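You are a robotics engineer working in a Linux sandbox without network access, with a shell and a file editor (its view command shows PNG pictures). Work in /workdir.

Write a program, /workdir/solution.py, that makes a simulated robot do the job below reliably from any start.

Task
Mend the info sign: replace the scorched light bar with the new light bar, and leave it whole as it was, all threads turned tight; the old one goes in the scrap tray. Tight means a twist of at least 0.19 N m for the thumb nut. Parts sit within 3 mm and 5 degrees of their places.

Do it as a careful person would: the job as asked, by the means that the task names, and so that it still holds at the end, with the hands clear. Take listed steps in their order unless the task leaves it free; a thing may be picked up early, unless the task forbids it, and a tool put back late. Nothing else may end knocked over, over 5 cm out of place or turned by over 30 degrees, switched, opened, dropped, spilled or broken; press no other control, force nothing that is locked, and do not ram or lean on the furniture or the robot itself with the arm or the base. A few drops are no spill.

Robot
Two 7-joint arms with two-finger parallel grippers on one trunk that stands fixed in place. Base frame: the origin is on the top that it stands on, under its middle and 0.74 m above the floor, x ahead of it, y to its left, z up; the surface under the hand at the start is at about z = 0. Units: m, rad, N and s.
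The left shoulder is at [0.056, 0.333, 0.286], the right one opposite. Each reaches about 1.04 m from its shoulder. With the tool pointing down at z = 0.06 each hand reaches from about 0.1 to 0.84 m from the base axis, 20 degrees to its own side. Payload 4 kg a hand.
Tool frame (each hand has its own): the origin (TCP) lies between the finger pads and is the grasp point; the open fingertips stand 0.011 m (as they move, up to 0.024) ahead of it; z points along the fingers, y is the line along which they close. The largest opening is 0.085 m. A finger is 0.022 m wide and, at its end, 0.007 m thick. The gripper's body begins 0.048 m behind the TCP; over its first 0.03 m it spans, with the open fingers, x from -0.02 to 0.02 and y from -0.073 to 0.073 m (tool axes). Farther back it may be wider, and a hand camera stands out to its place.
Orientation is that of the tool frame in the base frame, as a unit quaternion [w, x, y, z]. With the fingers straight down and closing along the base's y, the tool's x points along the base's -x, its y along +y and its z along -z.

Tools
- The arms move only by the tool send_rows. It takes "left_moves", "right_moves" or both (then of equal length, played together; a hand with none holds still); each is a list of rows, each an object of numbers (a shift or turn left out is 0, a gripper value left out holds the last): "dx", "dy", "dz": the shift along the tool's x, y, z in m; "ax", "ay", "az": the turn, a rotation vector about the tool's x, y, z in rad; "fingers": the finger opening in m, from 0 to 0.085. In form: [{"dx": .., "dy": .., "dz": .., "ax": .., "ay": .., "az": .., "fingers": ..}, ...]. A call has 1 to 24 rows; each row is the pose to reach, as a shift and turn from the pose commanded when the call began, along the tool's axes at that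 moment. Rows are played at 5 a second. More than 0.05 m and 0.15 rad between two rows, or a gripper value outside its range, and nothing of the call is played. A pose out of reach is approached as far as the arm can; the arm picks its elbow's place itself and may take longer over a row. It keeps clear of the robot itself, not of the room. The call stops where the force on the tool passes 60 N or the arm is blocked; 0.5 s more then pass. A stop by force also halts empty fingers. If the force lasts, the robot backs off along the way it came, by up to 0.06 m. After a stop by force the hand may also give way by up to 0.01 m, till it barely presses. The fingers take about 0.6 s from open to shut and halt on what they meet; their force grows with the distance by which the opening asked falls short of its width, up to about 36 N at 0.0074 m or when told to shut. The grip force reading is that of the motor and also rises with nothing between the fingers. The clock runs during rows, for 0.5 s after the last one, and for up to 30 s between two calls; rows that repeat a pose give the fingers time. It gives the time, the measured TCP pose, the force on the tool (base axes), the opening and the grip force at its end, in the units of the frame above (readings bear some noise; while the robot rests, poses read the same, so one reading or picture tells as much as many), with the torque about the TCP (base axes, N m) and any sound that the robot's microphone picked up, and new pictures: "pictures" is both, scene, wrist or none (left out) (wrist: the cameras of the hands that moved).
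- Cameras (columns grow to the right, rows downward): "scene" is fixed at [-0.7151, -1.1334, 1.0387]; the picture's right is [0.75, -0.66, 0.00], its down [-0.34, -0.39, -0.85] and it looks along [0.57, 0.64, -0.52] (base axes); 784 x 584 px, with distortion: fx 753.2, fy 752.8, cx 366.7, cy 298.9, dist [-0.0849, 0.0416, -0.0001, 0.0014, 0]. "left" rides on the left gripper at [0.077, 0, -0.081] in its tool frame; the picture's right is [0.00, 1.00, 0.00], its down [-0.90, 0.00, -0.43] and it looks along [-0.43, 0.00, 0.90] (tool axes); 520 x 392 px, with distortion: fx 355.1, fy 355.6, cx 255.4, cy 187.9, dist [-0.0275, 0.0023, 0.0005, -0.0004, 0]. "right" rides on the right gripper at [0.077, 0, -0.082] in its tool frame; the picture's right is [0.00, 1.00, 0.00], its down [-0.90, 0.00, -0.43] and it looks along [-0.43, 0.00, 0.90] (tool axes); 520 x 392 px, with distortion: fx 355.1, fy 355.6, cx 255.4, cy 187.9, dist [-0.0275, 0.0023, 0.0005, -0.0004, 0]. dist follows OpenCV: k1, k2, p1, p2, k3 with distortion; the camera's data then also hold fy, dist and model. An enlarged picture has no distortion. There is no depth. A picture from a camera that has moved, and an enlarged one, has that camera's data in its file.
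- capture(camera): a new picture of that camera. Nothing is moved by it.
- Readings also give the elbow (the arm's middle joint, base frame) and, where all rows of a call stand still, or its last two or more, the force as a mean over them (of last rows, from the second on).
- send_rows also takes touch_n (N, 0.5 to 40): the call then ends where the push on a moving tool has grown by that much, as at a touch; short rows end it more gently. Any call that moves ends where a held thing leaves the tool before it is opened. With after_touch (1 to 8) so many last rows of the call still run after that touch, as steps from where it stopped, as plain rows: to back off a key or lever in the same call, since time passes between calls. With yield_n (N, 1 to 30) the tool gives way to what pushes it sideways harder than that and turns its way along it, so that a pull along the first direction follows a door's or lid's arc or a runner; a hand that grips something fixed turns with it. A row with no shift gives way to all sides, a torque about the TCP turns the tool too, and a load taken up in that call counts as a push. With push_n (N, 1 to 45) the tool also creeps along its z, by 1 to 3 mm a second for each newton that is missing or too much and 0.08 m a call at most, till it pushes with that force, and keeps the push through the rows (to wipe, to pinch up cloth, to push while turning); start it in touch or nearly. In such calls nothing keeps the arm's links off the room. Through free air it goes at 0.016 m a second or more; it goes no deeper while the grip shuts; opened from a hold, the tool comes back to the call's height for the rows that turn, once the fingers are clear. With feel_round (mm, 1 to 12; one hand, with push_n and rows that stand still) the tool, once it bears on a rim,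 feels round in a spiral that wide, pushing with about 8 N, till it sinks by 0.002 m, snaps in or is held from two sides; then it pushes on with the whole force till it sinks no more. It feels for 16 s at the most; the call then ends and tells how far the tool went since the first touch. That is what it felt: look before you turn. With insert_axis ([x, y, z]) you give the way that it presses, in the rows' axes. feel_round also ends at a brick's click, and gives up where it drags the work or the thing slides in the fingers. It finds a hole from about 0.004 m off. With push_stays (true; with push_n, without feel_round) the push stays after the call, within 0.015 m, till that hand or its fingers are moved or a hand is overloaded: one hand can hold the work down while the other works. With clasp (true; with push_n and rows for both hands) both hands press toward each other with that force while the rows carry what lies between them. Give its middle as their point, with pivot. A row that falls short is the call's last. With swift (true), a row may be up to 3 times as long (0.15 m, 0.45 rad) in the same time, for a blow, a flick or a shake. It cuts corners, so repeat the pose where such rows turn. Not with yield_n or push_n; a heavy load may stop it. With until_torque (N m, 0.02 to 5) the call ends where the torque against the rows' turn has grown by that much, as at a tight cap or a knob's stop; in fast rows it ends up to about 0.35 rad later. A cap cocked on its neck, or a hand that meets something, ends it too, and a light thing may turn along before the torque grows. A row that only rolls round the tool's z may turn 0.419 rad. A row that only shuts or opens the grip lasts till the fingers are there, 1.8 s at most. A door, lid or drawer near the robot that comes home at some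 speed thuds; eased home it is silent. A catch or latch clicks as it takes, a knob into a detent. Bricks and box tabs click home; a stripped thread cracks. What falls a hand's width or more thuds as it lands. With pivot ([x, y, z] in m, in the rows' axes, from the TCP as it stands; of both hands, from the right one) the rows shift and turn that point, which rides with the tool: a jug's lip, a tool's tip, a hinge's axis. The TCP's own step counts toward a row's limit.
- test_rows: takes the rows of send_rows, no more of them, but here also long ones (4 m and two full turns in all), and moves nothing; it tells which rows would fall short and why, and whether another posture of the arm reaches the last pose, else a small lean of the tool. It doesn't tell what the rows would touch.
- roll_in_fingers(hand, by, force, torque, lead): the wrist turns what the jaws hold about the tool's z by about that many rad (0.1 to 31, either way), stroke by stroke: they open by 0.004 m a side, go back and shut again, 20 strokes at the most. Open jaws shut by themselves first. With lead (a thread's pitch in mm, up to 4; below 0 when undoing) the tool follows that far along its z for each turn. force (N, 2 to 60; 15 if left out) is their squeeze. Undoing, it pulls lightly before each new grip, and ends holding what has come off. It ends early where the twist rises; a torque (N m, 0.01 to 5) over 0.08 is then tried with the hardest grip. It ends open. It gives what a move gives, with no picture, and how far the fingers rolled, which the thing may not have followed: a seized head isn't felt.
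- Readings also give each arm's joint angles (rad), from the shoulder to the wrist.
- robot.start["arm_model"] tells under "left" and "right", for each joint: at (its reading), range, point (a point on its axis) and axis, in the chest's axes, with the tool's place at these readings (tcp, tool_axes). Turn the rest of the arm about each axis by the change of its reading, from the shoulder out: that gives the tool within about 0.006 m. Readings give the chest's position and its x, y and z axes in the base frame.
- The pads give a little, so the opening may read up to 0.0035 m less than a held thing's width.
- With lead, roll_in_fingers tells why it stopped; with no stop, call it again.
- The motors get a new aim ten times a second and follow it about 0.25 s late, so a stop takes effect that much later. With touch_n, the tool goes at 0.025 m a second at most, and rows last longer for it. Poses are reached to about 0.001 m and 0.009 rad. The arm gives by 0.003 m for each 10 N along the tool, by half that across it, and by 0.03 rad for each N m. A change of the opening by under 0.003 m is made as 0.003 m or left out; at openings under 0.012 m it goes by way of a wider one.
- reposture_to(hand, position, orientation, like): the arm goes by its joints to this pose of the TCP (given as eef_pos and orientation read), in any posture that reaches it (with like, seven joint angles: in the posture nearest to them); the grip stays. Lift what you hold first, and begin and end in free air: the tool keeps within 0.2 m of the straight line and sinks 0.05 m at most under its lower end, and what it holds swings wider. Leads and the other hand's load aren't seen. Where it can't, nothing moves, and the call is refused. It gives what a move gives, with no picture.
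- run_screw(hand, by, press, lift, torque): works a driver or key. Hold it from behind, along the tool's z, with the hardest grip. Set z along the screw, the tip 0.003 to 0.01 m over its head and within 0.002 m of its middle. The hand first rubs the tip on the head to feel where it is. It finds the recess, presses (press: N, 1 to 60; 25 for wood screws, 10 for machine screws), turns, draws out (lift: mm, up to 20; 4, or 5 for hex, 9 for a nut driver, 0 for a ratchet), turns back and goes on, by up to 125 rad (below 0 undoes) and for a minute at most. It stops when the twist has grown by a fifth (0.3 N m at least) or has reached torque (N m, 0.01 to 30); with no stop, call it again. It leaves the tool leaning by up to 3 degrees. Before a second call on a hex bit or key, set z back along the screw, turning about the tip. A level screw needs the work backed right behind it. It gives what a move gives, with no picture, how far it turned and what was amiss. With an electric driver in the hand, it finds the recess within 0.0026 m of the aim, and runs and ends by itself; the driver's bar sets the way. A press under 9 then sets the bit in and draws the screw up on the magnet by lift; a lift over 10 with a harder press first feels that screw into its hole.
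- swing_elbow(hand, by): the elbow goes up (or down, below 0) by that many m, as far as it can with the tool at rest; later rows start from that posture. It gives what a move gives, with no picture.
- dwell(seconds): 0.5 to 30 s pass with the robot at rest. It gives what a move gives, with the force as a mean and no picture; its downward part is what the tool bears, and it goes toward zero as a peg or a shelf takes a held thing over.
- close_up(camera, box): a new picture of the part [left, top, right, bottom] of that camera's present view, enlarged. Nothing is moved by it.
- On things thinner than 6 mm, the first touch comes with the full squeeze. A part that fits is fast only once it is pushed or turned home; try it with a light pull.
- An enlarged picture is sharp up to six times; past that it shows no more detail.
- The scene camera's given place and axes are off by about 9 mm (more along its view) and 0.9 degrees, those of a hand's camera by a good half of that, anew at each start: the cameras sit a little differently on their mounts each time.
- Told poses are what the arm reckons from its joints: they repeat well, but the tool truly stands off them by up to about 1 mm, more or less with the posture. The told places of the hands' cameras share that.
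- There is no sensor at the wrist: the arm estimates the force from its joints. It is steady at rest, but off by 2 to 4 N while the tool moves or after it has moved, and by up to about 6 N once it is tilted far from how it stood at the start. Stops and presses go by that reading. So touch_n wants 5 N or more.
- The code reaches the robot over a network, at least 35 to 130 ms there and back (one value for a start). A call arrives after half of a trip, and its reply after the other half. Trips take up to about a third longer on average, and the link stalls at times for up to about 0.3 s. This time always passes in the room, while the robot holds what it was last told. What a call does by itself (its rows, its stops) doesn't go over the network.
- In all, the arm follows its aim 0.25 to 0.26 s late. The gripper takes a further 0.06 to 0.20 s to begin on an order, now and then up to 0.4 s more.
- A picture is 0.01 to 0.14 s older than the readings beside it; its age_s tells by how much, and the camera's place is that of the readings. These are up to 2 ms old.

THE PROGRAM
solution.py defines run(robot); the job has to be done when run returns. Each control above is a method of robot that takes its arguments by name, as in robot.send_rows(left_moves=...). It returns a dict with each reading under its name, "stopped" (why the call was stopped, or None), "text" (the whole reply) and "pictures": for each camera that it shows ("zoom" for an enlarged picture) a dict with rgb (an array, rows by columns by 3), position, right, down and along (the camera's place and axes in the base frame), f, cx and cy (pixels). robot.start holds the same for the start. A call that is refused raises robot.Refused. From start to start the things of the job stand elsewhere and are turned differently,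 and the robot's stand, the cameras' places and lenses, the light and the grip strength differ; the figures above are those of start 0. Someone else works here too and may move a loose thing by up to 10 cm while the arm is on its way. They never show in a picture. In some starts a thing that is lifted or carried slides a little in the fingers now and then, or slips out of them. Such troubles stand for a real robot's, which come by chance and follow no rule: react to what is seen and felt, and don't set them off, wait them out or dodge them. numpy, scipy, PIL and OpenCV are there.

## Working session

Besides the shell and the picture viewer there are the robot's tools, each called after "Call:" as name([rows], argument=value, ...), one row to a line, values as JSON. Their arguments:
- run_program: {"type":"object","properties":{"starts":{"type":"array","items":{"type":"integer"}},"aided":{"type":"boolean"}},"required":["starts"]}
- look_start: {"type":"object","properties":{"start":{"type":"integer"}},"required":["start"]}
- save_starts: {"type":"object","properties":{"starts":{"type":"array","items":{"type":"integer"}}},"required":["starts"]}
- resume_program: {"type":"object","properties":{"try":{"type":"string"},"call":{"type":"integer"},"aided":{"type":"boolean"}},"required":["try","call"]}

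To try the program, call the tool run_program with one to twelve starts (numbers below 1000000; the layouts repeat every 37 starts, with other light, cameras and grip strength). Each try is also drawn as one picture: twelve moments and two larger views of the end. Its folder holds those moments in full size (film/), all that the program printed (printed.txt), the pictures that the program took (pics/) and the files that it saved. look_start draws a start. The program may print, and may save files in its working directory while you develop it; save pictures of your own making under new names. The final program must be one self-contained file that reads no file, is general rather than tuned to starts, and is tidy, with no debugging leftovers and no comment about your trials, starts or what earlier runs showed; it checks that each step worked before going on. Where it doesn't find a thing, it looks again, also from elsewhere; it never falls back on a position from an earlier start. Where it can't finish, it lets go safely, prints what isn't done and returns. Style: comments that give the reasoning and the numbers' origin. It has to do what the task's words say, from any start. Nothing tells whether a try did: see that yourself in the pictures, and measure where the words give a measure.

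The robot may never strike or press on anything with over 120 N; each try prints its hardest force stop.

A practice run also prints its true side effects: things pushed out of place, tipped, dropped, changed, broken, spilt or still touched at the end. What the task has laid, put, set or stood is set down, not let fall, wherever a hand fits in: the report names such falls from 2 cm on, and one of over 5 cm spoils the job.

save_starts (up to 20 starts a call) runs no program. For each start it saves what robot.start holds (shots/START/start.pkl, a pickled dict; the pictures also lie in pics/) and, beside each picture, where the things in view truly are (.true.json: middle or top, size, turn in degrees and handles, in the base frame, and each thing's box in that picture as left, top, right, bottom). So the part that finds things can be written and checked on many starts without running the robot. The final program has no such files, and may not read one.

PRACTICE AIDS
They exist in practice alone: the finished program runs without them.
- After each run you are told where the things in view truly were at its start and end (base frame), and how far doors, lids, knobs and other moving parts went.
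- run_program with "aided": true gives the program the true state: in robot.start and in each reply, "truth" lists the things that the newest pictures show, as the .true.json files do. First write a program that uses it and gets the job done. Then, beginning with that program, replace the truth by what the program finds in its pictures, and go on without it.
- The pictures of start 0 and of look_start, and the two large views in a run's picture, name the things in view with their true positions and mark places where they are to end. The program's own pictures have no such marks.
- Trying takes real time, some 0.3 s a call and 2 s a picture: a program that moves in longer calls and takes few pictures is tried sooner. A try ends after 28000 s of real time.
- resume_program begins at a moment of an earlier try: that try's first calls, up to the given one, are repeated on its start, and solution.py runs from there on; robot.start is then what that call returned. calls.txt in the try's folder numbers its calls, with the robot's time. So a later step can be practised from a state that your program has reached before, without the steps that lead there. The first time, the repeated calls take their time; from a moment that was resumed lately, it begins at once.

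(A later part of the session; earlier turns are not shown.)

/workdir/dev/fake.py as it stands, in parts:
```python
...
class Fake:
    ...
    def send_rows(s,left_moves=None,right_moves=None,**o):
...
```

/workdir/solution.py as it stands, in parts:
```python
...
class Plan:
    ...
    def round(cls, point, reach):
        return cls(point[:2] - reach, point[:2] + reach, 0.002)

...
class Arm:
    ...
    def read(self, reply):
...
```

```bash
cd /workdir && cp solution.py /tmp/dev_046.py && cat > dev/xlib.py <<'E'
import numpy as np
from scipy.spatial.transform import Rotation as Ro
class H:
    def __init__(s,robot,hand): s.r=robot; s.h=hand; s.last=robot.start; s.log=open('log.txt','w',buffering=1)
    def say(s,*a): print(*a,file=s.log)
    def g(s,k): return s.last[s.h+'_'+k]
    @property
    def p(s): return np.array(s.g('eef_pos'))
    @property
    def R(s): w,x,y,z=s.g('orientation'); return Ro.from_quat([x,y,z,w]).as_matrix()
    @property
    def yaw(s): R=s.R; return np.arctan2(-R[1,0],-R[0,0])
    def send(s,rows,tag='',quiet=False,**o):
        s.last=r=s.r.send_rows(**{s.h+'_moves':rows},**o)
        if not quiet or r['stopped']: s.say('%7.1f'%r['time_s'],tag,len(rows),{k:round(v,4) for k,v in rows[-1].items()},o or '','->',np.round(s.p*1000,1),'yaw %.1f'%np.degrees(s.yaw),'F',s.g('contact_force'),'T',s.g('wrist_torque'),'w',s.g('grip_width'),'g',s.g('grip_force'),(r['stopped'] or '')[:100])
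        return r['stopped']
def roll(a,dz=0,step=0.41):
    n=int(abs(a)/step)+1; return [{'az':a*k/n,'dz':dz*k/n} for k in range(1,n+1)]
E
cat dev/xlib.py > solution.py; cat >> solution.py <<'E'
def run(robot):
    h=H(robot,'left'); h.say(robot.start['text'][:600])
    h.send(roll(4.0,0.0004),'same',until_torque=0.4); h.say(h.last['text'])
    robot.capture(camera='left')
    print(open('log.txt').read())
E
```

```text
(no output)
```

Call:
resume_program(try="046_start63", call=776, aided=true)

```text
start 63: the program ran to its end; ended at 1462 s after 2 calls; force stops 1, the hardest at 113 N; side effects: is nut0 is still touched; picture: runs/047_start63/film.png
truly, at the start (base frame, m): sign housing middle [0.42, -0.046, 0.027], turned -119.0 degrees; new light bar middle [0.251, -0.373, 0.008], turned 135.0 degrees; sign face middle [0.42, -0.046, 0.047], turned -119.0 degrees; sign frame middle [0.42, -0.046, 0.047], turned -119.0 degrees; thumb nut middle [0.49, 0.081, 0.053], turned -119.0 degrees; thumb nut middle [0.35, -0.173, 0.053], turned -119.0 degrees; scrap top [0.449, -0.463, 0.004], turned -66.0 degrees; scrap tray middle [0.449, -0.463, 0.014], turned -66.0 degrees; repair leaflet middle [0.735, -0.164, 0.133], turned -90.0 degrees
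truly, at the end (base frame, m): sign housing middle [0.416, -0.042, 0.027], turned -119.0 degrees; sign face middle [0.417, -0.042, 0.047], turned -119.0 degrees; sign frame middle [0.417, -0.042, 0.047], turned -119.0 degrees; thumb nut middle [0.487, 0.084, 0.053], turned -107.0 degrees; thumb nut middle [0.345, -0.169, 0.053], turned -28.0 degrees; scorched light bar middle [0.45, -0.462, 0.012], turned 114.0 degrees; scrap top [0.449, -0.463, 0.004], turned -66.0 degrees; repair leaflet middle [0.735, -0.164, 0.133], turned -90.0 degrees
time_s: 1459.7
left_eef_pos: [0.4879, 0.0844, 0.0798]
left_orientation: [0.0, 0.752, 0.659, 0.001]
left_contact_force: [-1.2, -0.7, -0.9]
left_mean force: [-0.93, -0.9, -0.76]
left_wrist_torque: [0.23, -0.06, 0.18]
left_grip_width: 0.0248
left_grip_force: 45.6
left_joint angles: [1.148, 0.958, 1.129, 1.682, -0.946, 1.145, -1.187]
left_elbow: [0.211, 0.0167, 0.5231]
right_eef_pos: [0.2001, -0.6201, 0.4496]
right_orientation: [0.001, -0.355, 0.935, 0.001]
right_contact_force: [-1.1, -0.7, 1.1]
right_mean force: [-1.06, -0.68, 1.05]
right_wrist_torque: [0.04, -0.11, -0.15]
right_grip_width: 0.085
 1462.2 same 10 {'az': 4.0, 'dz': 0.0004} {'until_torque': 0.4} -> [489.2  86.3  85. ] yaw 159.0 F [0.3, 0.3, 4.0] T [0.06, 0.11, -0.01] w 0.0 g 36.2 stopped in row 6 (left hand): the force on the tool passed its limit at 113 N (the readings are from
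time_s: 1462.2
left_eef_pos: [0.4892, 0.0863, 0.085]
left_orientation: [-0.002, 0.983, -0.182, 0.001]
left_contact_force: [0.3, 0.3, 4.0]
left_wrist_torque: [0.06, 0.11, -0.01]
left_grip_width: 0.0
left_grip_force: 36.2
left_joint angles: [0.461, 0.689, -0.087, 1.646, 0.08, 0.81, -0.218]
left_elbow: [0.3021, 0.2161, 0.611]
right_eef_pos: [0.2, -0.6201, 0.4497]
right_orientation: [0.001, -0.355, 0.935, 0.001]
right_contact_force: [-1.1, -0.5, 0.4]
right_wrist_torque: [-0.1, -0.21, -0.13]
right_grip_width: 0.0852
right_grip_force: 0.0
right_joint angles: [-0.995, 0.026, 0.141, 1.375, -0.007, 1.742, -1.283]
right_elbow: [0.0619, -0.3431, 0.706]
left joints allow a turn about the tool's z of: [4.014, -3.84]
chest position: [-0.0, 0.0001, 0.2858]
chest axes: [[1.0, 0.0, 0.0001], [0.0, 1.0, 0.0], [-0.0001, 0.0, 1.0]]
stops so far: 1, the hardest at 113 N
stopped in row 6 (left hand): the force on the tool passed its limit at 113 N (the readings are from after the stop); the commanded pose is now the measured one
```

```bash
cd /workdir; cat >> dev/xlib.py <<'E'
def goto(h,p,yaw_step=0.0,fingers=None):
    d=h.R.T@(np.array(p)-h.p); n=int(abs(yaw_step)/0.41)+1
    rows=[{'dx':d[0]*k/n,'dy':d[1]*k/n,'dz':d[2]*k/n,'az':yaw_step*k/n} for k in range(1,n+1)]
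    return rows
def truth(h,robot,name='thumb nut'):
    r=robot.capture(camera=h.h); t=r.get('truth') or []; t=t['things'] if isinstance(t,dict) else t
    h.say('   truth',[(x['centre'],x['yaw'],x.get('tilt')) for x in t if x['name']==name])
E
cat dev/xlib.py > solution.py; cat >> solution.py <<'E'
def run(robot):
    h=H(robot,'left'); p0=h.p.copy(); truth(h,robot)
    h.send(roll(1.2,0.0002),'fast')
    for k in range(28): h.send([{'az':0.06}],'slow')
    truth(h,robot)
    back=1.2+28*0.06
    for k in range(24):
        h.send([{'fingers':0.037}],quiet=True); h.send(roll(-back),quiet=True)
        h.send(goto(h,p0+[0,0,0.004]),quiet=True); h.send(goto(h,p0-[0,0,0.0002]),quiet=True); h.send([{'fingers':0.0}],'grip')
        y=h.yaw; h.send(roll(4.0),'slip%d'%k); back=(y-h.yaw)%(2*np.pi)
    print(open('log.txt').read()[:100])
E
```

```text
(no output)
```

Call:
resume_program(try="046_start63", call=776, aided=true)

```text
start 63: the program ran to its end; ended at 1744 s after 175 calls; force stops 0; side effects: is nut0 is still touched; picture: runs/048_start63/film.png
truly, at the start (base frame, m): sign housing middle [0.42, -0.046, 0.027], turned -119.0 degrees; new light bar middle [0.251, -0.373, 0.008], turned 135.0 degrees; sign face middle [0.42, -0.046, 0.047], turned -119.0 degrees; sign frame middle [0.42, -0.046, 0.047], turned -119.0 degrees; thumb nut middle [0.49, 0.081, 0.053], turned -119.0 degrees; thumb nut middle [0.35, -0.173, 0.053], turned -119.0 degrees; scrap top [0.449, -0.463, 0.004], turned -66.0 degrees; scrap tray middle [0.449, -0.463, 0.014], turned -66.0 degrees; repair leaflet middle [0.735, -0.164, 0.133], turned -90.0 degrees
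truly, at the end (base frame, m): sign housing middle [0.416, -0.042, 0.027], turned -119.0 degrees; sign face middle [0.417, -0.042, 0.047], turned -119.0 degrees; sign frame middle [0.416, -0.043, 0.047], turned -119.0 degrees; thumb nut middle [0.487, 0.084, 0.053], turned -79.0 degrees; thumb nut middle [0.345, -0.168, 0.053], turned -29.0 degrees; scorched light bar middle [0.45, -0.462, 0.012], turned 114.0 degrees; scrap top [0.449, -0.463, 0.004], turned -66.0 degrees; repair leaflet middle [0.735, -0.164, 0.133], turned -90.0 degrees
   truth [([0.488, 0.084, 0.053], 43.0, 0), ([0.346, -0.169, 0.053], -29.0, 0)]
 1461.2 fast 3 {'az'
```

```bash
cd /workdir && cut -c1-220 runs/$(ls runs | tail -1)/log.txt
```

```text
   truth [([0.488, 0.084, 0.053], 43.0, 0), ([0.346, -0.169, 0.053], -29.0, 0)]
 1461.2 fast 3 {'az': 1.2, 'dz': 0.0002}  -> [488.1  84.1  79.7] yaw -166.6 F [-2.4, -1.2, 1.7] T [0.18, -0.14, 0.01] w 0.0244 g 45.8 
 1461.9 slow 1 {'az': 0.06}  -> [488.1  84.1  79.7] yaw -170.0 F [-0.7, -0.8, 1.5] T [0.04, -0.14, 0.02] w 0.0244 g 45.5 
 1462.7 slow 1 {'az': 0.06}  -> [488.1  84.1  79.7] yaw -173.1 F [-0.8, -1.0, 0.9] T [0.25, 0.03, 0.14] w 0.0244 g 45.1 
 1463.4 slow 1 {'az': 0.06}  -> [488.1  84.1  79.7] yaw -176.4 F [-0.9, -0.5, 0.2] T [0.09, -0.08, 0.15] w 0.0244 g 45.6 
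 1464.2 slow 1 {'az': 0.06}  -> [488.1  84.1  79.7] yaw 179.8 F [-0.1, -0.5, 0.9] T [-0.08, 0.13, 0.03] w 0.0244 g 45.3 
 1465.0 slow 1 {'az': 0.06}  -> [488.1  84.1  79.7] yaw 176.3 F [-0.1, -1.3, 0.7] T [0.02, 0.09, 0.12] w 0.0244 g 45.9 
 1465.7 slow 1 {'az': 0.06}  -> [488.1  84.1  79.7] yaw 173.1 F [0.0, -1.8, 0.1] T [0.21, -0.01, 0.16] w 0.0244 g 46.1 
 1466.5 slow 1 {'az': 0.06}  -> [488.1  84.1  79.8] yaw 169.7 F [-0.1, -1.4, 0.6] T [0.11, -0.12, 0.16] w 0.0244 g 46.0 
 1467.3 slow 1 {'az': 0.06}  -> [488.1  84.1  79.8] yaw 166.4 F [-0.4, -1.5, 0.2] T [0.24, -0.16, 0.32] w 0.0244 g 45.8 
 1468.0 slow 1 {'az': 0.06}  -> [488.1  84.1  79.8] yaw 163.2 F [-0.3, -0.7, 0.8] T [-0.12, 0.17, 0.1] w 0.0244 g 45.9 
 1468.8 slow 1 {'az': 0.06}  -> [488.1  84.1  79.8] yaw 159.7 F [-0.5, -1.9, 1.3] T [0.12, 0.21, 0.07] w 0.0244 g 45.9 
 1469.6 slow 1 {'az': 0.06}  -> [488.1  84.1  79.9] yaw 156.6 F [0.1, -2.6, 0.6] T [0.47, -0.12, 0.38] w 0.0244 g 46.0 
 1470.3 slow 1 {'az': 0.06}  -> [488.2  84.1  79.9] yaw 153.1 F [0.5, -2.8, 1.2] T [0.35, 0.19, 0.51] w 0.0248 g 45.3 
 1471.1 slow 1 {'az': 0.06}  -> [488.1  84.1  79.9] yaw 149.9 F [0.0, -1.9, 0.7] T [0.25, 0.13, 0.42] w 0.0248 g 45.9 
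 1471.8 slow 1 {'az': 0.06}  -> [488.2  84.1  79.9] yaw 146.1 F [-0.4, -1.8, 0.8] T [0.21, -0.21, 0.22] w 0.0248 g 45.8 
 1472.6 slow 1 {'az': 0.06}  -> [488.2  84.1  79.9] yaw 142.7 F [-0.4, -0.3, 0.7] T [0.09, -0.03, 0.12] w 0.0248 g 46.3 
 1473.4 slow 1 {'az': 0.06}  -> [488.2  84.   79.9] yaw 138.8 F [-1.1, -0.4, 0.5] T [0.08, -0.11, 0.03] w 0.0248 g 45.6 
 1474.2 slow 1 {'az': 0.06}  -> [488.2  84.   79.9] yaw 135.7 F [-1.3, -0.3, 0.5] T [-0.03, -0.26, 0.09] w 0.0248 g 46.0 
 1474.9 slow 1 {'az': 0.06}  -> [488.1  84.   79.9] yaw 132.0 F [-1.1, -0.3, 1.0] T [-0.03, -0.19, 0.09] w 0.0244 g 46.0 
 1475.7 slow 1 {'az': 0.06}  -> [488.1  84.1  79.9] yaw 128.9 F [-1.7, -1.6, 0.2] T [0.15, -0.18, 0.28] w 0.024 g 45.6 
 1476.4 slow 1 {'az': 0.06}  -> [488.2  84.   79.9] yaw 125.7 F [-1.7, -1.1, 0.2] T [0.03, -0.2, 0.73] w 0.0244 g 45.6 
 1477.2 slow 1 {'az': 0.06}  -> [488.2  84.   79.9] yaw 122.6 F [-2.2, -0.9, 0.2] T [0.13, 0.01, 0.58] w 0.0244 g 45.7 
 1478.0 slow 1 {'az': 0.06}  -> [488.1  84.   79.9] yaw 119.2 F [-1.9, -1.3, -0.3] T [0.27, -0.25, 0.34] w 0.0244 g 45.7 
 1478.7 slow 1 {'az': 0.06}  -> [488.1  84.1  80. ] yaw 115.5 F [-1.5, -0.9, 0.9] T [0.04, -0.05, 0.39] w 0.0248 g 46.4 
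 1479.5 slow 1 {'az': 0.06}  -> [488.1  84.   80. ] yaw 111.6 F [-0.8, -0.1, 0.7] T [0.01, -0.1, 0.39] w 0.0248 g 45.7 
 1480.3 slow 1 {'az': 0.06}  -> [488.1  84.1  80. ] yaw 108.4 F [-1.2, 0.2, 0.7] T [-0.17, 0.19, 0.34] w 0.0248 g 46.0 
 1481.0 slow 1 {'az': 0.06}  -> [488.1  84.1  80. ] yaw 104.6 F [-1.4, 0.5, 0.6] T [-0.23, -0.21, 0.27] w 0.0248 g 45.8 
 1481.8 slow 1 {'az': 0.06}  -> [488.1  84.   80. ] yaw 101.0 F [-0.6, 1.4, -0.1] T [-0.21, -0.06, 0.21] w 0.0248 g 45.9 
 1482.5 slow 1 {'az': 0.06}  -> [488.1  84.   80. ] yaw 97.5 F [-0.1, 0.7, 0.6] T [-0.18, 0.22, 0.13] w 0.0244 g 45.7 
   truth [([0.488, 0.084, 0.053], -71.0, 0), ([0.345, -0.169, 0.053], -29.0, 0)]
 1489.2 grip 1 {'fingers': 0.0}  -> [488.   83.7  80.1] yaw -97.7 F [1.1, -1.2, 2.7] T [0.21, 0.41, 0.03] w 0.0248 g 45.5 
 1492.6 slip0 10 {'az': 4.0, 'dz': 0.0}  -> [487.6  83.6  80.8] yaw 33.5 F [-1.6, 0.9, 1.3] T [-0.12, -0.15, 0.13] w 0.024 g 45.9 
 1500.2 grip 1 {'fingers': 0.0}  -> [487.9  84.6  79.3] yaw -98.2 F [-0.6, -0.7, -0.6] T [0.0, -0.06, 0.16] w 0.0248 g 46.0 
 1503.7 slip1 10 {'az': 4.0, 'dz': 0.0}  -> [487.8  84.1  80.9] yaw 33.1 F [-0.8, -1.7, 1.2] T [0.01, -0.06, 0.33] w 0.024 g 45.6 
 1510.8 grip 1 {'fingers': 0.0}  -> [488.   85.3  79.8] yaw -98.5 F [0.3, 0.6, 0.3] T [0.0, 0.08, -0.22] w 0.0248 g 46.1 
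 1514.3 slip2 10 {'az': 4.0, 'dz': 0.0}  -> [488.8  84.6  81. ] yaw 32.9 F [-1.6, -3.2, 0.0] T [-0.01, -0.02, 0.4] w 0.024 g 45.8 
 1521.4 grip 1 {'fingers': 0.0}  -> [487.9  84.8  80. ] yaw -99.0 F [-2.4, 1.2, -0.8] T [-0.08, -0.15, 0.14] w 0.0248 g 45.7 
 1524.9 slip3 10 {'az': 4.0, 'dz': 0.0}  -> [488.4  84.4  81.3] yaw 32.3 F [-3.2, 0.4, 1.5] T [-0.02, -0.08, 0.35] w 0.024 g 45.7 
 1532.0 grip 1 {'fingers': 0.0}  -> [487.9  84.7  79.3] yaw -99.2 F [1.2, -1.1, -0.2] T [0.16, 0.3, -0.14] w 0.0248 g 46.2 
 1535.5 slip4 10 {'az': 4.0, 'dz': 0.0}  -> [488.3  84.4  80.4] yaw 32.0 F [-1.6, -2.1, 0.9] T [0.06, -0.11, 0.29] w 0.024 g 45.4 
 1542.8 grip 1 {'fingers': 0.0}  -> [488.2  84.7  79.4] yaw -100.0 F [-3.1, -1.0, 1.5] T [0.13, -0.25, 0.19] w 0.0248 g 46.0 
 1546.2 slip5 10 {'az': 4.0, 'dz': 0.0}  -> [488.3  84.5  80.3] yaw 31.6 F [-1.4, 0.2, 2.8] T [0.06, 0.29, 0.35] w 0.024 g 45.8 
 1553.3 grip 1 {'fingers': 0.0}  -> [487.9  84.3  79.7] yaw -100.6 F [0.0, -2.0, 1.8] T [0.22, 0.12, -0.09] w 0.0248 g 46.2 
 1556.9 slip6 10 {'az': 4.0, 'dz': 0.0}  -> [487.9  84.   80.9] yaw 30.6 F [0.3, -2.0, 1.2] T [0.04, -0.02, 0.37] w 0.024 g 46.0 
 1564.1 grip 1 {'fingers': 0.0}  -> [488.1  84.8  79.9] yaw -101.0 F [-2.4, -0.1, 0.6] T [-0.12, 0.02, 0.0] w 0.0248 g 45.8 
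 1567.6 slip7 10 {'az': 4.0, 'dz': 0.0}  -> [488.6  84.5  80.9] yaw 30.3 F [-1.2, -0.4, 1.0] T [0.0, 0.1, 0.33] w 0.024 g 45.9 
 1575.2 grip 1 {'fingers': 0.0}  -> [488.2  84.9  78.9] yaw -101.4 F [-2.1, 0.8, 1.4] T [0.14, 0.23, -0.13] w 0.0248 g 45.8 
 1578.7 slip8 10 {'az': 4.0, 'dz': 0.0}  -> [489.1  84.7  80.1] yaw 29.9 F [-1.9, 0.4, 1.6] T [-0.01, 0.07, 0.41] w 0.024 g 45.7 
 1586.2 grip 1 {'fingers': 0.0}  -> [487.7  84.3  79.4] yaw -102.0 F [1.2, -2.1, 0.2] T [0.07, -0.13, 0.11] w 0.0248 g 46.3 
 1589.7 slip9 10 {'az': 4.0, 'dz': 0.0}  -> [487.3  83.8  80.8] yaw 29.3 F [-1.9, -0.5, 1.4] T [-0.12, 0.17, 0.59] w 0.024 g 46.2 
 1597.2 grip 1 {'fingers': 0.0}  -> [487.9  84.6  79.7] yaw -102.7 F [-0.9, -1.6, 0.9] T [0.12, -0.2, 0.1] w 0.0248 g 45.8 
 1600.6 slip10 10 {'az': 4.0, 'dz': 0.0}  -> [487.2  83.9  80.7] yaw 28.9 F [-0.8, -2.0, 0.4] T [0.03, 0.19, 0.35] w 0.0244 g 45.9 
 1607.9 grip 1 {'fingers': 0.0}  -> [488.   84.7  79.9] yaw -103.3 F [-2.8, -0.8, 0.9] T [0.18, -0.71, 0.15] w 0.0248 g 45.7 
 1611.4 slip11 10 {'az': 4.0, 'dz': 0.0}  -> [489.4  85.1  81. ] yaw 28.1 F [-1.7, 0.4, 0.6] T [0.15, -0.18, 0.48] w 0.0244 g 45.6 
 1618.7 grip 1 {'fingers': 0.0}  -> [487.8  84.4  79.3] yaw -103.8 F [3.1, -0.9, 0.1] T [0.0, 0.22, -0.05] w 0.0248 g 46.4 
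 1622.2 slip12 10 {'az': 4.0, 'dz': 0.0}  -> [487.9  84.1  80.8] yaw 27.5 F [-2.6, -3.4, 0.2] T [0.22, -0.27, 0.36] w 0.0244 g 45.7 
 1631.0 grip 1 {'fingers': 0.0}  -> [487.7  84.4  79.8] yaw -104.5 F [-2.3, 0.4, 1.1] T [-0.1, -0.56, 0.25] w 0.0248 g 45.8 
 1634.5 slip13 10 {'az': 4.0, 'dz': 0.0}  -> [487.6  84.1  80.5] yaw 27.2 F [-5.1, -0.1, 0.9] T [-0.1, -0.15, 0.33] w 0.0244 g 45.5 
 1642.1 grip 1 {'fingers': 0.0}  -> [487.9  84.6  79.5] yaw -105.3 F [-0.3, -0.2, 0.3] T [-0.04, -0.4, -0.13] w 0.0248 g 45.8 
 1645.6 slip14 10 {'az': 4.0, 'dz': 0.0}  -> [488.3  84.4  80.7] yaw 26.4 F [0.6, -0.9, 1.8] T [0.11, 0.01, 0.28] w 0.0244 g 45.9 
 1652.7 grip 1 {'fingers': 0.0}  -> [487.7  84.   79.1] yaw -106.3 F [0.4, -1.3, 1.7] T [-0.05, 0.01, 0.01] w 0.0248 g 46.1 
 1656.2 slip15 10 {'az': 4.0, 'dz': 0.0}  -> [488.3  84.3  80.8] yaw 25.5 F [1.1, -2.6, -0.7] T [0.0, 0.06, 0.43] w 0.0244 g 45.6 
 1663.3 grip 1 {'fingers': 0.0}  -> [488.1  84.7  80.2] yaw -107.1 F [-0.2, -0.2, 0.3] T [-0.02, -0.21, 0.07] w 0.0248 g 45.3 
 1666.8 slip16 10 {'az': 4.0, 'dz': 0.0}  -> [489.   84.8  80.8] yaw 24.6 F [-2.1, -0.2, 2.7] T [0.0, -0.14, 0.71] w 0.0244 g 45.7 
 1674.3 grip 1 {'fingers': 0.0}  -> [488.4  84.9  80. ] yaw -107.8 F [0.7, -1.2, 2.1] T [0.1, 0.36, -0.01] w 0.0248 g 45.5 
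 1677.8 slip17 10 {'az': 4.0, 'dz': 0.0}  -> [488.6  84.5  80.7] yaw 23.5 F [-2.8, -0.6, 2.0] T [-0.14, -0.13, 0.4] w 0.0244 g 45.8 
 1684.9 grip 1 {'fingers': 0.0}  -> [488.4  84.8  79.3] yaw -108.4 F [-3.1, -0.2, 1.5] T [0.03, -0.05, 0.03] w 0.0248 g 45.6 
 1688.3 slip18 10 {'az': 4.0, 'dz': 0.0}  -> [490.1  84.9  80.8] yaw 23.2 F [-1.2, 0.1, -1.5] T [0.18, -0.23, 0.38] w 0.0244 g 45.9 
 1696.8 grip 1 {'fingers': 0.0}  -> [487.7  84.2  80.6] yaw -109.5 F [1.2, -3.2, 1.0] T [0.23, 0.15, -0.17] w 0.0248 g 45.5 
 1700.3 slip19 10 {'az': 4.0, 'dz': 0.0}  -> [486.4  83.7  81.1] yaw 22.3 F [-3.5, -2.0, 0.5] T [0.26, 0.04, 0.46] w 0.0244 g 45.8 
 1708.0 grip 1 {'fingers': 0.0}  -> [487.6  84.4  79.3] yaw -110.2 F [-0.4, -0.5, -2.1] T [0.13, -0.21, 0.06] w 0.0248 g 45.9 
 1711.5 slip20 10 {'az': 4.0, 'dz': 0.0}  -> [486.7  83.9  80.6] yaw 20.9 F [-2.6, 0.2, 1.2] T [-0.02, 0.42, 0.44] w 0.0248 g 45.4 
 1719.0 grip 1 {'fingers': 0.0}  -> [487.6  84.   79.9] yaw -110.6 F [-0.4, 1.1, -0.1] T [-0.27, -0.23, -0.04] w 0.0248 g 45.8 
 1722.5 slip21 10 {'az': 4.0, 'dz': 0.0}  -> [487.9  84.3  81. ] yaw 21.1 F [-1.9, 1.3, -0.1] T [-0.09, -0.16, 0.57] w 0.0244 g 45.8 
 1729.8 grip 1 {'fingers': 0.0}  -> [488.2  85.4  80.1] yaw -111.3 F [-0.3, 0.1, 0.8] T [0.04, 0.06, -0.36] w 0.0248 g 45.6 
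 1733.5 slip22 10 {'az': 4.0, 'dz': 0.0}  -> [488.3  84.5  80.9] yaw 20.0 F [-0.5, -2.3, 1.6] T [-0.05, -0.08, 0.29] w 0.0248 g 46.1 
 1740.6 grip 1 {'fingers': 0.0}  -> [487.2  84.   79.2] yaw -111.9 F [-3.3, -0.3, 2.4] T [0.2, 0.05, -0.02] w 0.0248 g 45.5 
 1744.2 slip23 10 {'az': 4.0, 'dz': 0.0}  -> [488.1  84.8  80.2] yaw 19.5 F [-2.1, -0.2, 2.6] T [0.0, 0.0, 0.43] w 0.0248 g 45.2 
```

```bash
cd /workdir; rm -f /tmp/variant_*; cat dev/xlib.py > solution.py; cat >> solution.py <<'E'
import os,random
def pick(n):
    for k in range(n):
        try: os.close(os.open('/tmp/variant_%d'%k,os.O_CREAT|os.O_EXCL)); return k
        except FileExistsError: pass
        except OSError: break
    return random.SystemRandom().randrange(n)
def run(robot):
    h=H(robot,'left'); R=roll(4.0,0.0004)
    V=[('first5',R[:5],{}),('first6',R[:6],{}),('tq.25',R,dict(until_torque=0.25)),('dz0',roll(4.0),dict(until_torque=0.4)),
       ('dz.8',roll(4.0,0.0008),dict(until_torque=0.4)),('step.3',roll(4.0,0.0004,0.3),dict(until_torque=0.4)),('step.2',roll(4.0,0.0004,0.2),dict(until_torque=0.4)),('step.37',roll(4.0,0.0004,0.37),dict(until_torque=0.4))]
    name,rows,o=V[pick(len(V))]
    h.send(rows,name,**o); truth(h,robot)
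    print(open('log.txt').read())
E
```

```text
(no output)
```

Call:
resume_program(try="046_start63", call=776, aided=true)

```text
start 63: the program ran to its end; ended at 1462 s after 2 calls; force stops 0; side effects: is nut0 is still touched; picture: runs/049_start63/film.png
truly, at the start (base frame, m): sign housing middle [0.42, -0.046, 0.027], turned -119.0 degrees; new light bar middle [0.251, -0.373, 0.008], turned 135.0 degrees; sign face middle [0.42, -0.046, 0.047], turned -119.0 degrees; sign frame middle [0.42, -0.046, 0.047], turned -119.0 degrees; thumb nut middle [0.49, 0.081, 0.053], turned -119.0 degrees; thumb nut middle [0.35, -0.173, 0.053], turned -119.0 degrees; scrap top [0.449, -0.463, 0.004], turned -66.0 degrees; scrap tray middle [0.449, -0.463, 0.014], turned -66.0 degrees; repair leaflet middle [0.735, -0.164, 0.133], turned -90.0 degrees
truly, at the end (base frame, m): sign housing middle [0.417, -0.042, 0.027], turned -119.0 degrees; sign face middle [0.417, -0.042, 0.047], turned -119.0 degrees; sign frame middle [0.416, -0.043, 0.047], turned -119.0 degrees; thumb nut middle [0.488, 0.084, 0.053], turned -65.0 degrees; thumb nut middle [0.346, -0.169, 0.053], turned -29.0 degrees; scorched light bar middle [0.45, -0.462, 0.012], turned 114.0 degrees; scrap top [0.449, -0.463, 0.004], turned -66.0 degrees; repair leaflet middle [0.735, -0.164, 0.133], turned -90.0 degrees
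 1461.6 first5 5 {'az': 2.0, 'dz': 0.0002}  -> [488.8  83.7  79.4] yaw 148.5 F [-2.4, -2.2, 0.3] T [-0.11, 0.05, 0.22] w 0.0248 g 46.0 
   truth [([0.488, 0.084, 0.053], -65.0, 0), ([0.346, -0.169, 0.053], -29.0, 0)]
```

Call:
resume_program(try="046_start63", call=776, aided=true)

```text
start 63: the program ran to its end; ended at 1462 s after 2 calls; force stops 0; side effects: is nut0 is still touched; picture: runs/050_start63/film.png
truly, at the start (base frame, m): sign housing middle [0.42, -0.046, 0.027], turned -119.0 degrees; new light bar middle [0.251, -0.373, 0.008], turned 135.0 degrees; sign face middle [0.42, -0.046, 0.047], turned -119.0 degrees; sign frame middle [0.42, -0.046, 0.047], turned -119.0 degrees; thumb nut middle [0.49, 0.081, 0.053], turned -119.0 degrees; thumb nut middle [0.35, -0.173, 0.053], turned -119.0 degrees; scrap top [0.449, -0.463, 0.004], turned -66.0 degrees; scrap tray middle [0.449, -0.463, 0.014], turned -66.0 degrees; repair leaflet middle [0.735, -0.164, 0.133], turned -90.0 degrees
truly, at the end (base frame, m): sign housing middle [0.417, -0.042, 0.027], turned -119.0 degrees; sign face middle [0.417, -0.042, 0.047], turned -119.0 degrees; sign frame middle [0.416, -0.043, 0.047], turned -119.0 degrees; thumb nut middle [0.488, 0.084, 0.053], turned -67.0 degrees; thumb nut middle [0.346, -0.169, 0.053], turned -29.0 degrees; scorched light bar middle [0.45, -0.462, 0.012], turned 114.0 degrees; scrap top [0.449, -0.463, 0.004], turned -66.0 degrees; repair leaflet middle [0.735, -0.164, 0.133], turned -90.0 degrees
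 1461.9 first6 6 {'az': 2.4, 'dz': 0.0002}  -> [488.5  83.6  79.9] yaw 125.6 F [-2.0, -1.9, -0.3] T [0.11, -0.22, 0.44] w 0.0244 g 46.0 
   truth [([0.488, 0.084, 0.053], -67.0, 0), ([0.346, -0.169, 0.053], -29.0, 0)]
```

Call:
resume_program(try="046_start63", call=776, aided=true)

```text
start 63: the program ran to its end; ended at 1462 s after 2 calls; force stops 1, the hardest at 113 N; side effects: is nut0 is still touched; picture: runs/051_start63/film.png
truly, at the start (base frame, m): sign housing middle [0.42, -0.046, 0.027], turned -119.0 degrees; new light bar middle [0.251, -0.373, 0.008], turned 135.0 degrees; sign face middle [0.42, -0.046, 0.047], turned -119.0 degrees; sign frame middle [0.42, -0.046, 0.047], turned -119.0 degrees; thumb nut middle [0.49, 0.081, 0.053], turned -119.0 degrees; thumb nut middle [0.35, -0.173, 0.053], turned -119.0 degrees; scrap top [0.449, -0.463, 0.004], turned -66.0 degrees; scrap tray middle [0.449, -0.463, 0.014], turned -66.0 degrees; repair leaflet middle [0.735, -0.164, 0.133], turned -90.0 degrees
truly, at the end (base frame, m): sign housing middle [0.416, -0.042, 0.027], turned -119.0 degrees; sign face middle [0.417, -0.042, 0.047], turned -119.0 degrees; sign frame middle [0.417, -0.042, 0.047], turned -119.0 degrees; thumb nut middle [0.487, 0.084, 0.053], turned -107.0 degrees; thumb nut middle [0.345, -0.169, 0.053], turned -28.0 degrees; scorched light bar middle [0.45, -0.462, 0.012], turned 114.0 degrees; scrap top [0.449, -0.463, 0.004], turned -66.0 degrees; repair leaflet middle [0.735, -0.164, 0.133], turned -90.0 degrees
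 1462.2 tq.25 10 {'az': 4.0, 'dz': 0.0004} {'until_torque': 0.25} -> [489.2  86.3  85. ] yaw 159.0 F [0.3, 0.3, 4.0] T [0.06, 0.11, -0.01] w 0.0 g 36.2 stopped in row 6 (left hand): the force on the tool passed its limit at 113 N (the readings are from
   truth [([0.487, 0.084, 0.053], -107.0, 0), ([0.345, -0.169, 0.053], -28.0, 0)]
```

```bash
cd /workdir; ls; wc -l src/*; grep -n "def \|^class " src/e_job.py src/d_arm.py
```

```text
dev
pics
runs
shots
solution.py
src
src_027
src_040
src_042
src_044
start0
   81 src/a_geometry.py
  176 src/b_shapes.py
  292 src/c_vision.py
  330 src/d_arm.py
  992 src/e_job.py
 1871 total
src/e_job.py:17:class Part(Thing):
src/e_job.py:21:    def __init__(self, name, shape, seat, width, entry, grasps):
src/e_job.py:29:def grasp(x, y, tip_height, yaw, tilt=0.0):
src/e_job.py:35:def make_nut(side):
src/e_job.py:42:def make_frame():
src/e_job.py:49:def make_face():
src/e_job.py:55:def make_bar(name, shape):
src/e_job.py:65:def rolled_over(height, angle):
src/e_job.py:70:def stand_ins(nut):
src/e_job.py:91:def relevel(pose, height):
src/e_job.py:96:def merit(thing):
src/e_job.py:101:def likeliest(shape, views, plan):
src/e_job.py:114:def same_way_round(pose, known):
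src/e_job.py:119:def lies_at(shape, pose, place):
src/e_job.py:125:def is_scorched(pose, views):
src/e_job.py:132:def top_brightness(pose, views):
src/e_job.py:146:class Job:
src/e_job.py:150:    def __init__(self, robot):
src/e_job.py:167:    def things(self, but=None):
src/e_job.py:171:    def use(self, arm):
src/e_job.py:180:    def survey(self, height):
src/e_job.py:192:    def look_at(self, point, height, yaws=np.arange(16) * np.pi / 8, arms=None, tilt=0.0):
src/e_job.py:204:    def look_round(self, point, height, count, arms=None, first=0.0, tilt=0.0):
src/e_job.py:211:    def assembly(self):
src/e_job.py:220:    def move_sign(self, pose):
src/e_job.py:227:    def measure(self, thing, views, hampered=False):
src/e_job.py:248:    def refit(self, thing, views, spread, start=None, reach=12):
src/e_job.py:260:    def get_bearings(self):
src/e_job.py:284:    def calibrate(self, arm, sign):
src/e_job.py:297:    def map_bench(self, views):
src/e_job.py:308:    def is_possible(self, thing, guess):
src/e_job.py:315:    def guesses(self, thing, views, plan, heights):
src/e_job.py:328:    def look_aslant(self, point, yaw):
src/e_job.py:332:    def recognise_nut(self, nut, guess, views):
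src/e_job.py:350:    def recognise_bar(self, bar, guess, views):
src/e_job.py:366:    def identify(self, thing, views, plan, heights=(0.0,)):
src/e_job.py:387:    def find(self, thing):
src/e_job.py:406:    def tell_bars_apart(self):
src/e_job.py:425:    def spots(self, part, most=400):
src/e_job.py:450:    def strains(self, part, poses, arms):
src/e_job.py:457:    def choose(self, part, goals, costs=0.0, arms=None, care=1):
src/e_job.py:470:    def choose_or_stage(self, part, goals, arms=None, care=1):
src/e_job.py:488:    def close_in(self, arm, part, hold):
src/e_job.py:508:    def lift(self, arm, part):
src/e_job.py:519:    def pick(self, arm, part, hold):
src/e_job.py:524:    def check_hold(self, arm, view):
src/e_job.py:547:    def lower(self, arm, place, base=None):
src/e_job.py:553:        def goal():
src/e_job.py:556:        def tool(height):
src/e_job.py:559:        def look():
src/e_job.py:579:    def ease_in(self, arm):
src/e_job.py:590:    def let_go(self, arm, gape):
src/e_job.py:601:    def put_down(self, arm, place, base=None):
src/e_job.py:610:    def park_load(self, arm):
src/e_job.py:624:    def choose_spot(self, part):
src/e_job.py:640:    def take_out(self, part):
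src/e_job.py:647:    def turn_nut(self, nut):
src/e_job.py:661:    def turn_bar(self, bar):
src/e_job.py:678:    def hand_over(self, giver, rod):
src/e_job.py:699:    def in_tray(self, part):
src/e_job.py:704:    def scrap(self):
src/e_job.py:717:    def look_at_seat(self, arm, tool):
src/e_job.py:727:    def fit_in(self, part):
src/e_job.py:750:    def best_strokes(self, nut, sign_pose):
src/e_job.py:764:    def plan_strokes(self, nut):
src/e_job.py:770:    def choose_berth(self):
src/e_job.py:773:        def cost(pose):
src/e_job.py:776:        def is_free(pose):
src/e_job.py:785:    def make_room(self):
src/e_job.py:799:    def hold_at(self, nut, yaw):
src/e_job.py:803:    def regrip(self, arm, nut, back):
src/e_job.py:811:    def is_loose(self, arm):
src/e_job.py:820:    def unscrew(self, nut):
src/e_job.py:842:    def start_thread(self, arm, nut, low, high):
src/e_job.py:845:        def takes():
src/e_job.py:862:    def twist_borne(self, arm, nut, back):
src/e_job.py:866:        def readings(count, step):
src/e_job.py:876:    def screw_on(self, nut):
src/e_job.py:883:        def rolled():
src/e_job.py:914:    def free_hands(self):
src/e_job.py:924:    def recover(self, part):
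src/e_job.py:934:    def take_stock(self):
src/e_job.py:943:    def carry_out(self, step):
src/e_job.py:955:    def withdraw(self):
src/e_job.py:959:    def give_up(self):
src/e_job.py:966:    def steps(self):
src/e_job.py:984:def run(robot):
src/d_arm.py:18:class Trouble(Exception):
src/d_arm.py:27:def pointing_down(x, y, z, yaw, tilt=0.0):
src/d_arm.py:33:def aimed_at(point, height, yaw, tilt):
src/d_arm.py:40:def turns(axis, angles):
src/d_arm.py:44:def gap_to_line(points, start, end):
src/d_arm.py:50:def hand_balls(opening):
src/d_arm.py:59:class Room:
src/d_arm.py:68:    def __init__(self):
src/d_arm.py:71:    def lowest_flight(self):
src/d_arm.py:75:    def gaps(self, points, things=()):
src/d_arm.py:89:class Arm:
src/d_arm.py:93:    def __init__(self, robot, name, room):
src/d_arm.py:105:    def read(self, reply):
src/d_arm.py:115:    def bearing(self, point):
src/d_arm.py:122:    def postures(self, tools):
src/d_arm.py:138:    def chain(self, joints):
src/d_arm.py:150:    def clearance(self, joints, balls, other_joints, things=(), floor=-np.inf):
src/d_arm.py:163:    def strain(self, tools, opening, things=(), lifts=(0,)):
src/d_arm.py:187:    def effort(self, tools):
src/d_arm.py:191:    def route(self, goal):
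src/d_arm.py:205:        def least_gap(joints):
src/d_arm.py:211:        def distance(way):
src/d_arm.py:223:    def command(self, call, **arguments):
src/d_arm.py:236:    def send(self, rows, **options):
src/d_arm.py:240:    def reposture(self, tool, joints):
src/d_arm.py:247:    def settle(self):
src/d_arm.py:253:    def grip(self, opening):
src/d_arm.py:257:    def slide(self, goal, step=0.04, **options):
src/d_arm.py:270:    def check_arrival(self, goal):
src/d_arm.py:277:    def fail(self, goal, how):
src/d_arm.py:282:    def approach(self, goal, step=0.04):
src/d_arm.py:288:    def lowest_point(self):
src/d_arm.py:295:    def rise(self):
src/d_arm.py:301:    def travel(self, goal):
src/d_arm.py:315:    def rest(self):
src/d_arm.py:321:    def look(self):
src/d_arm.py:326:def roll(start, end, sink=0.0):
```

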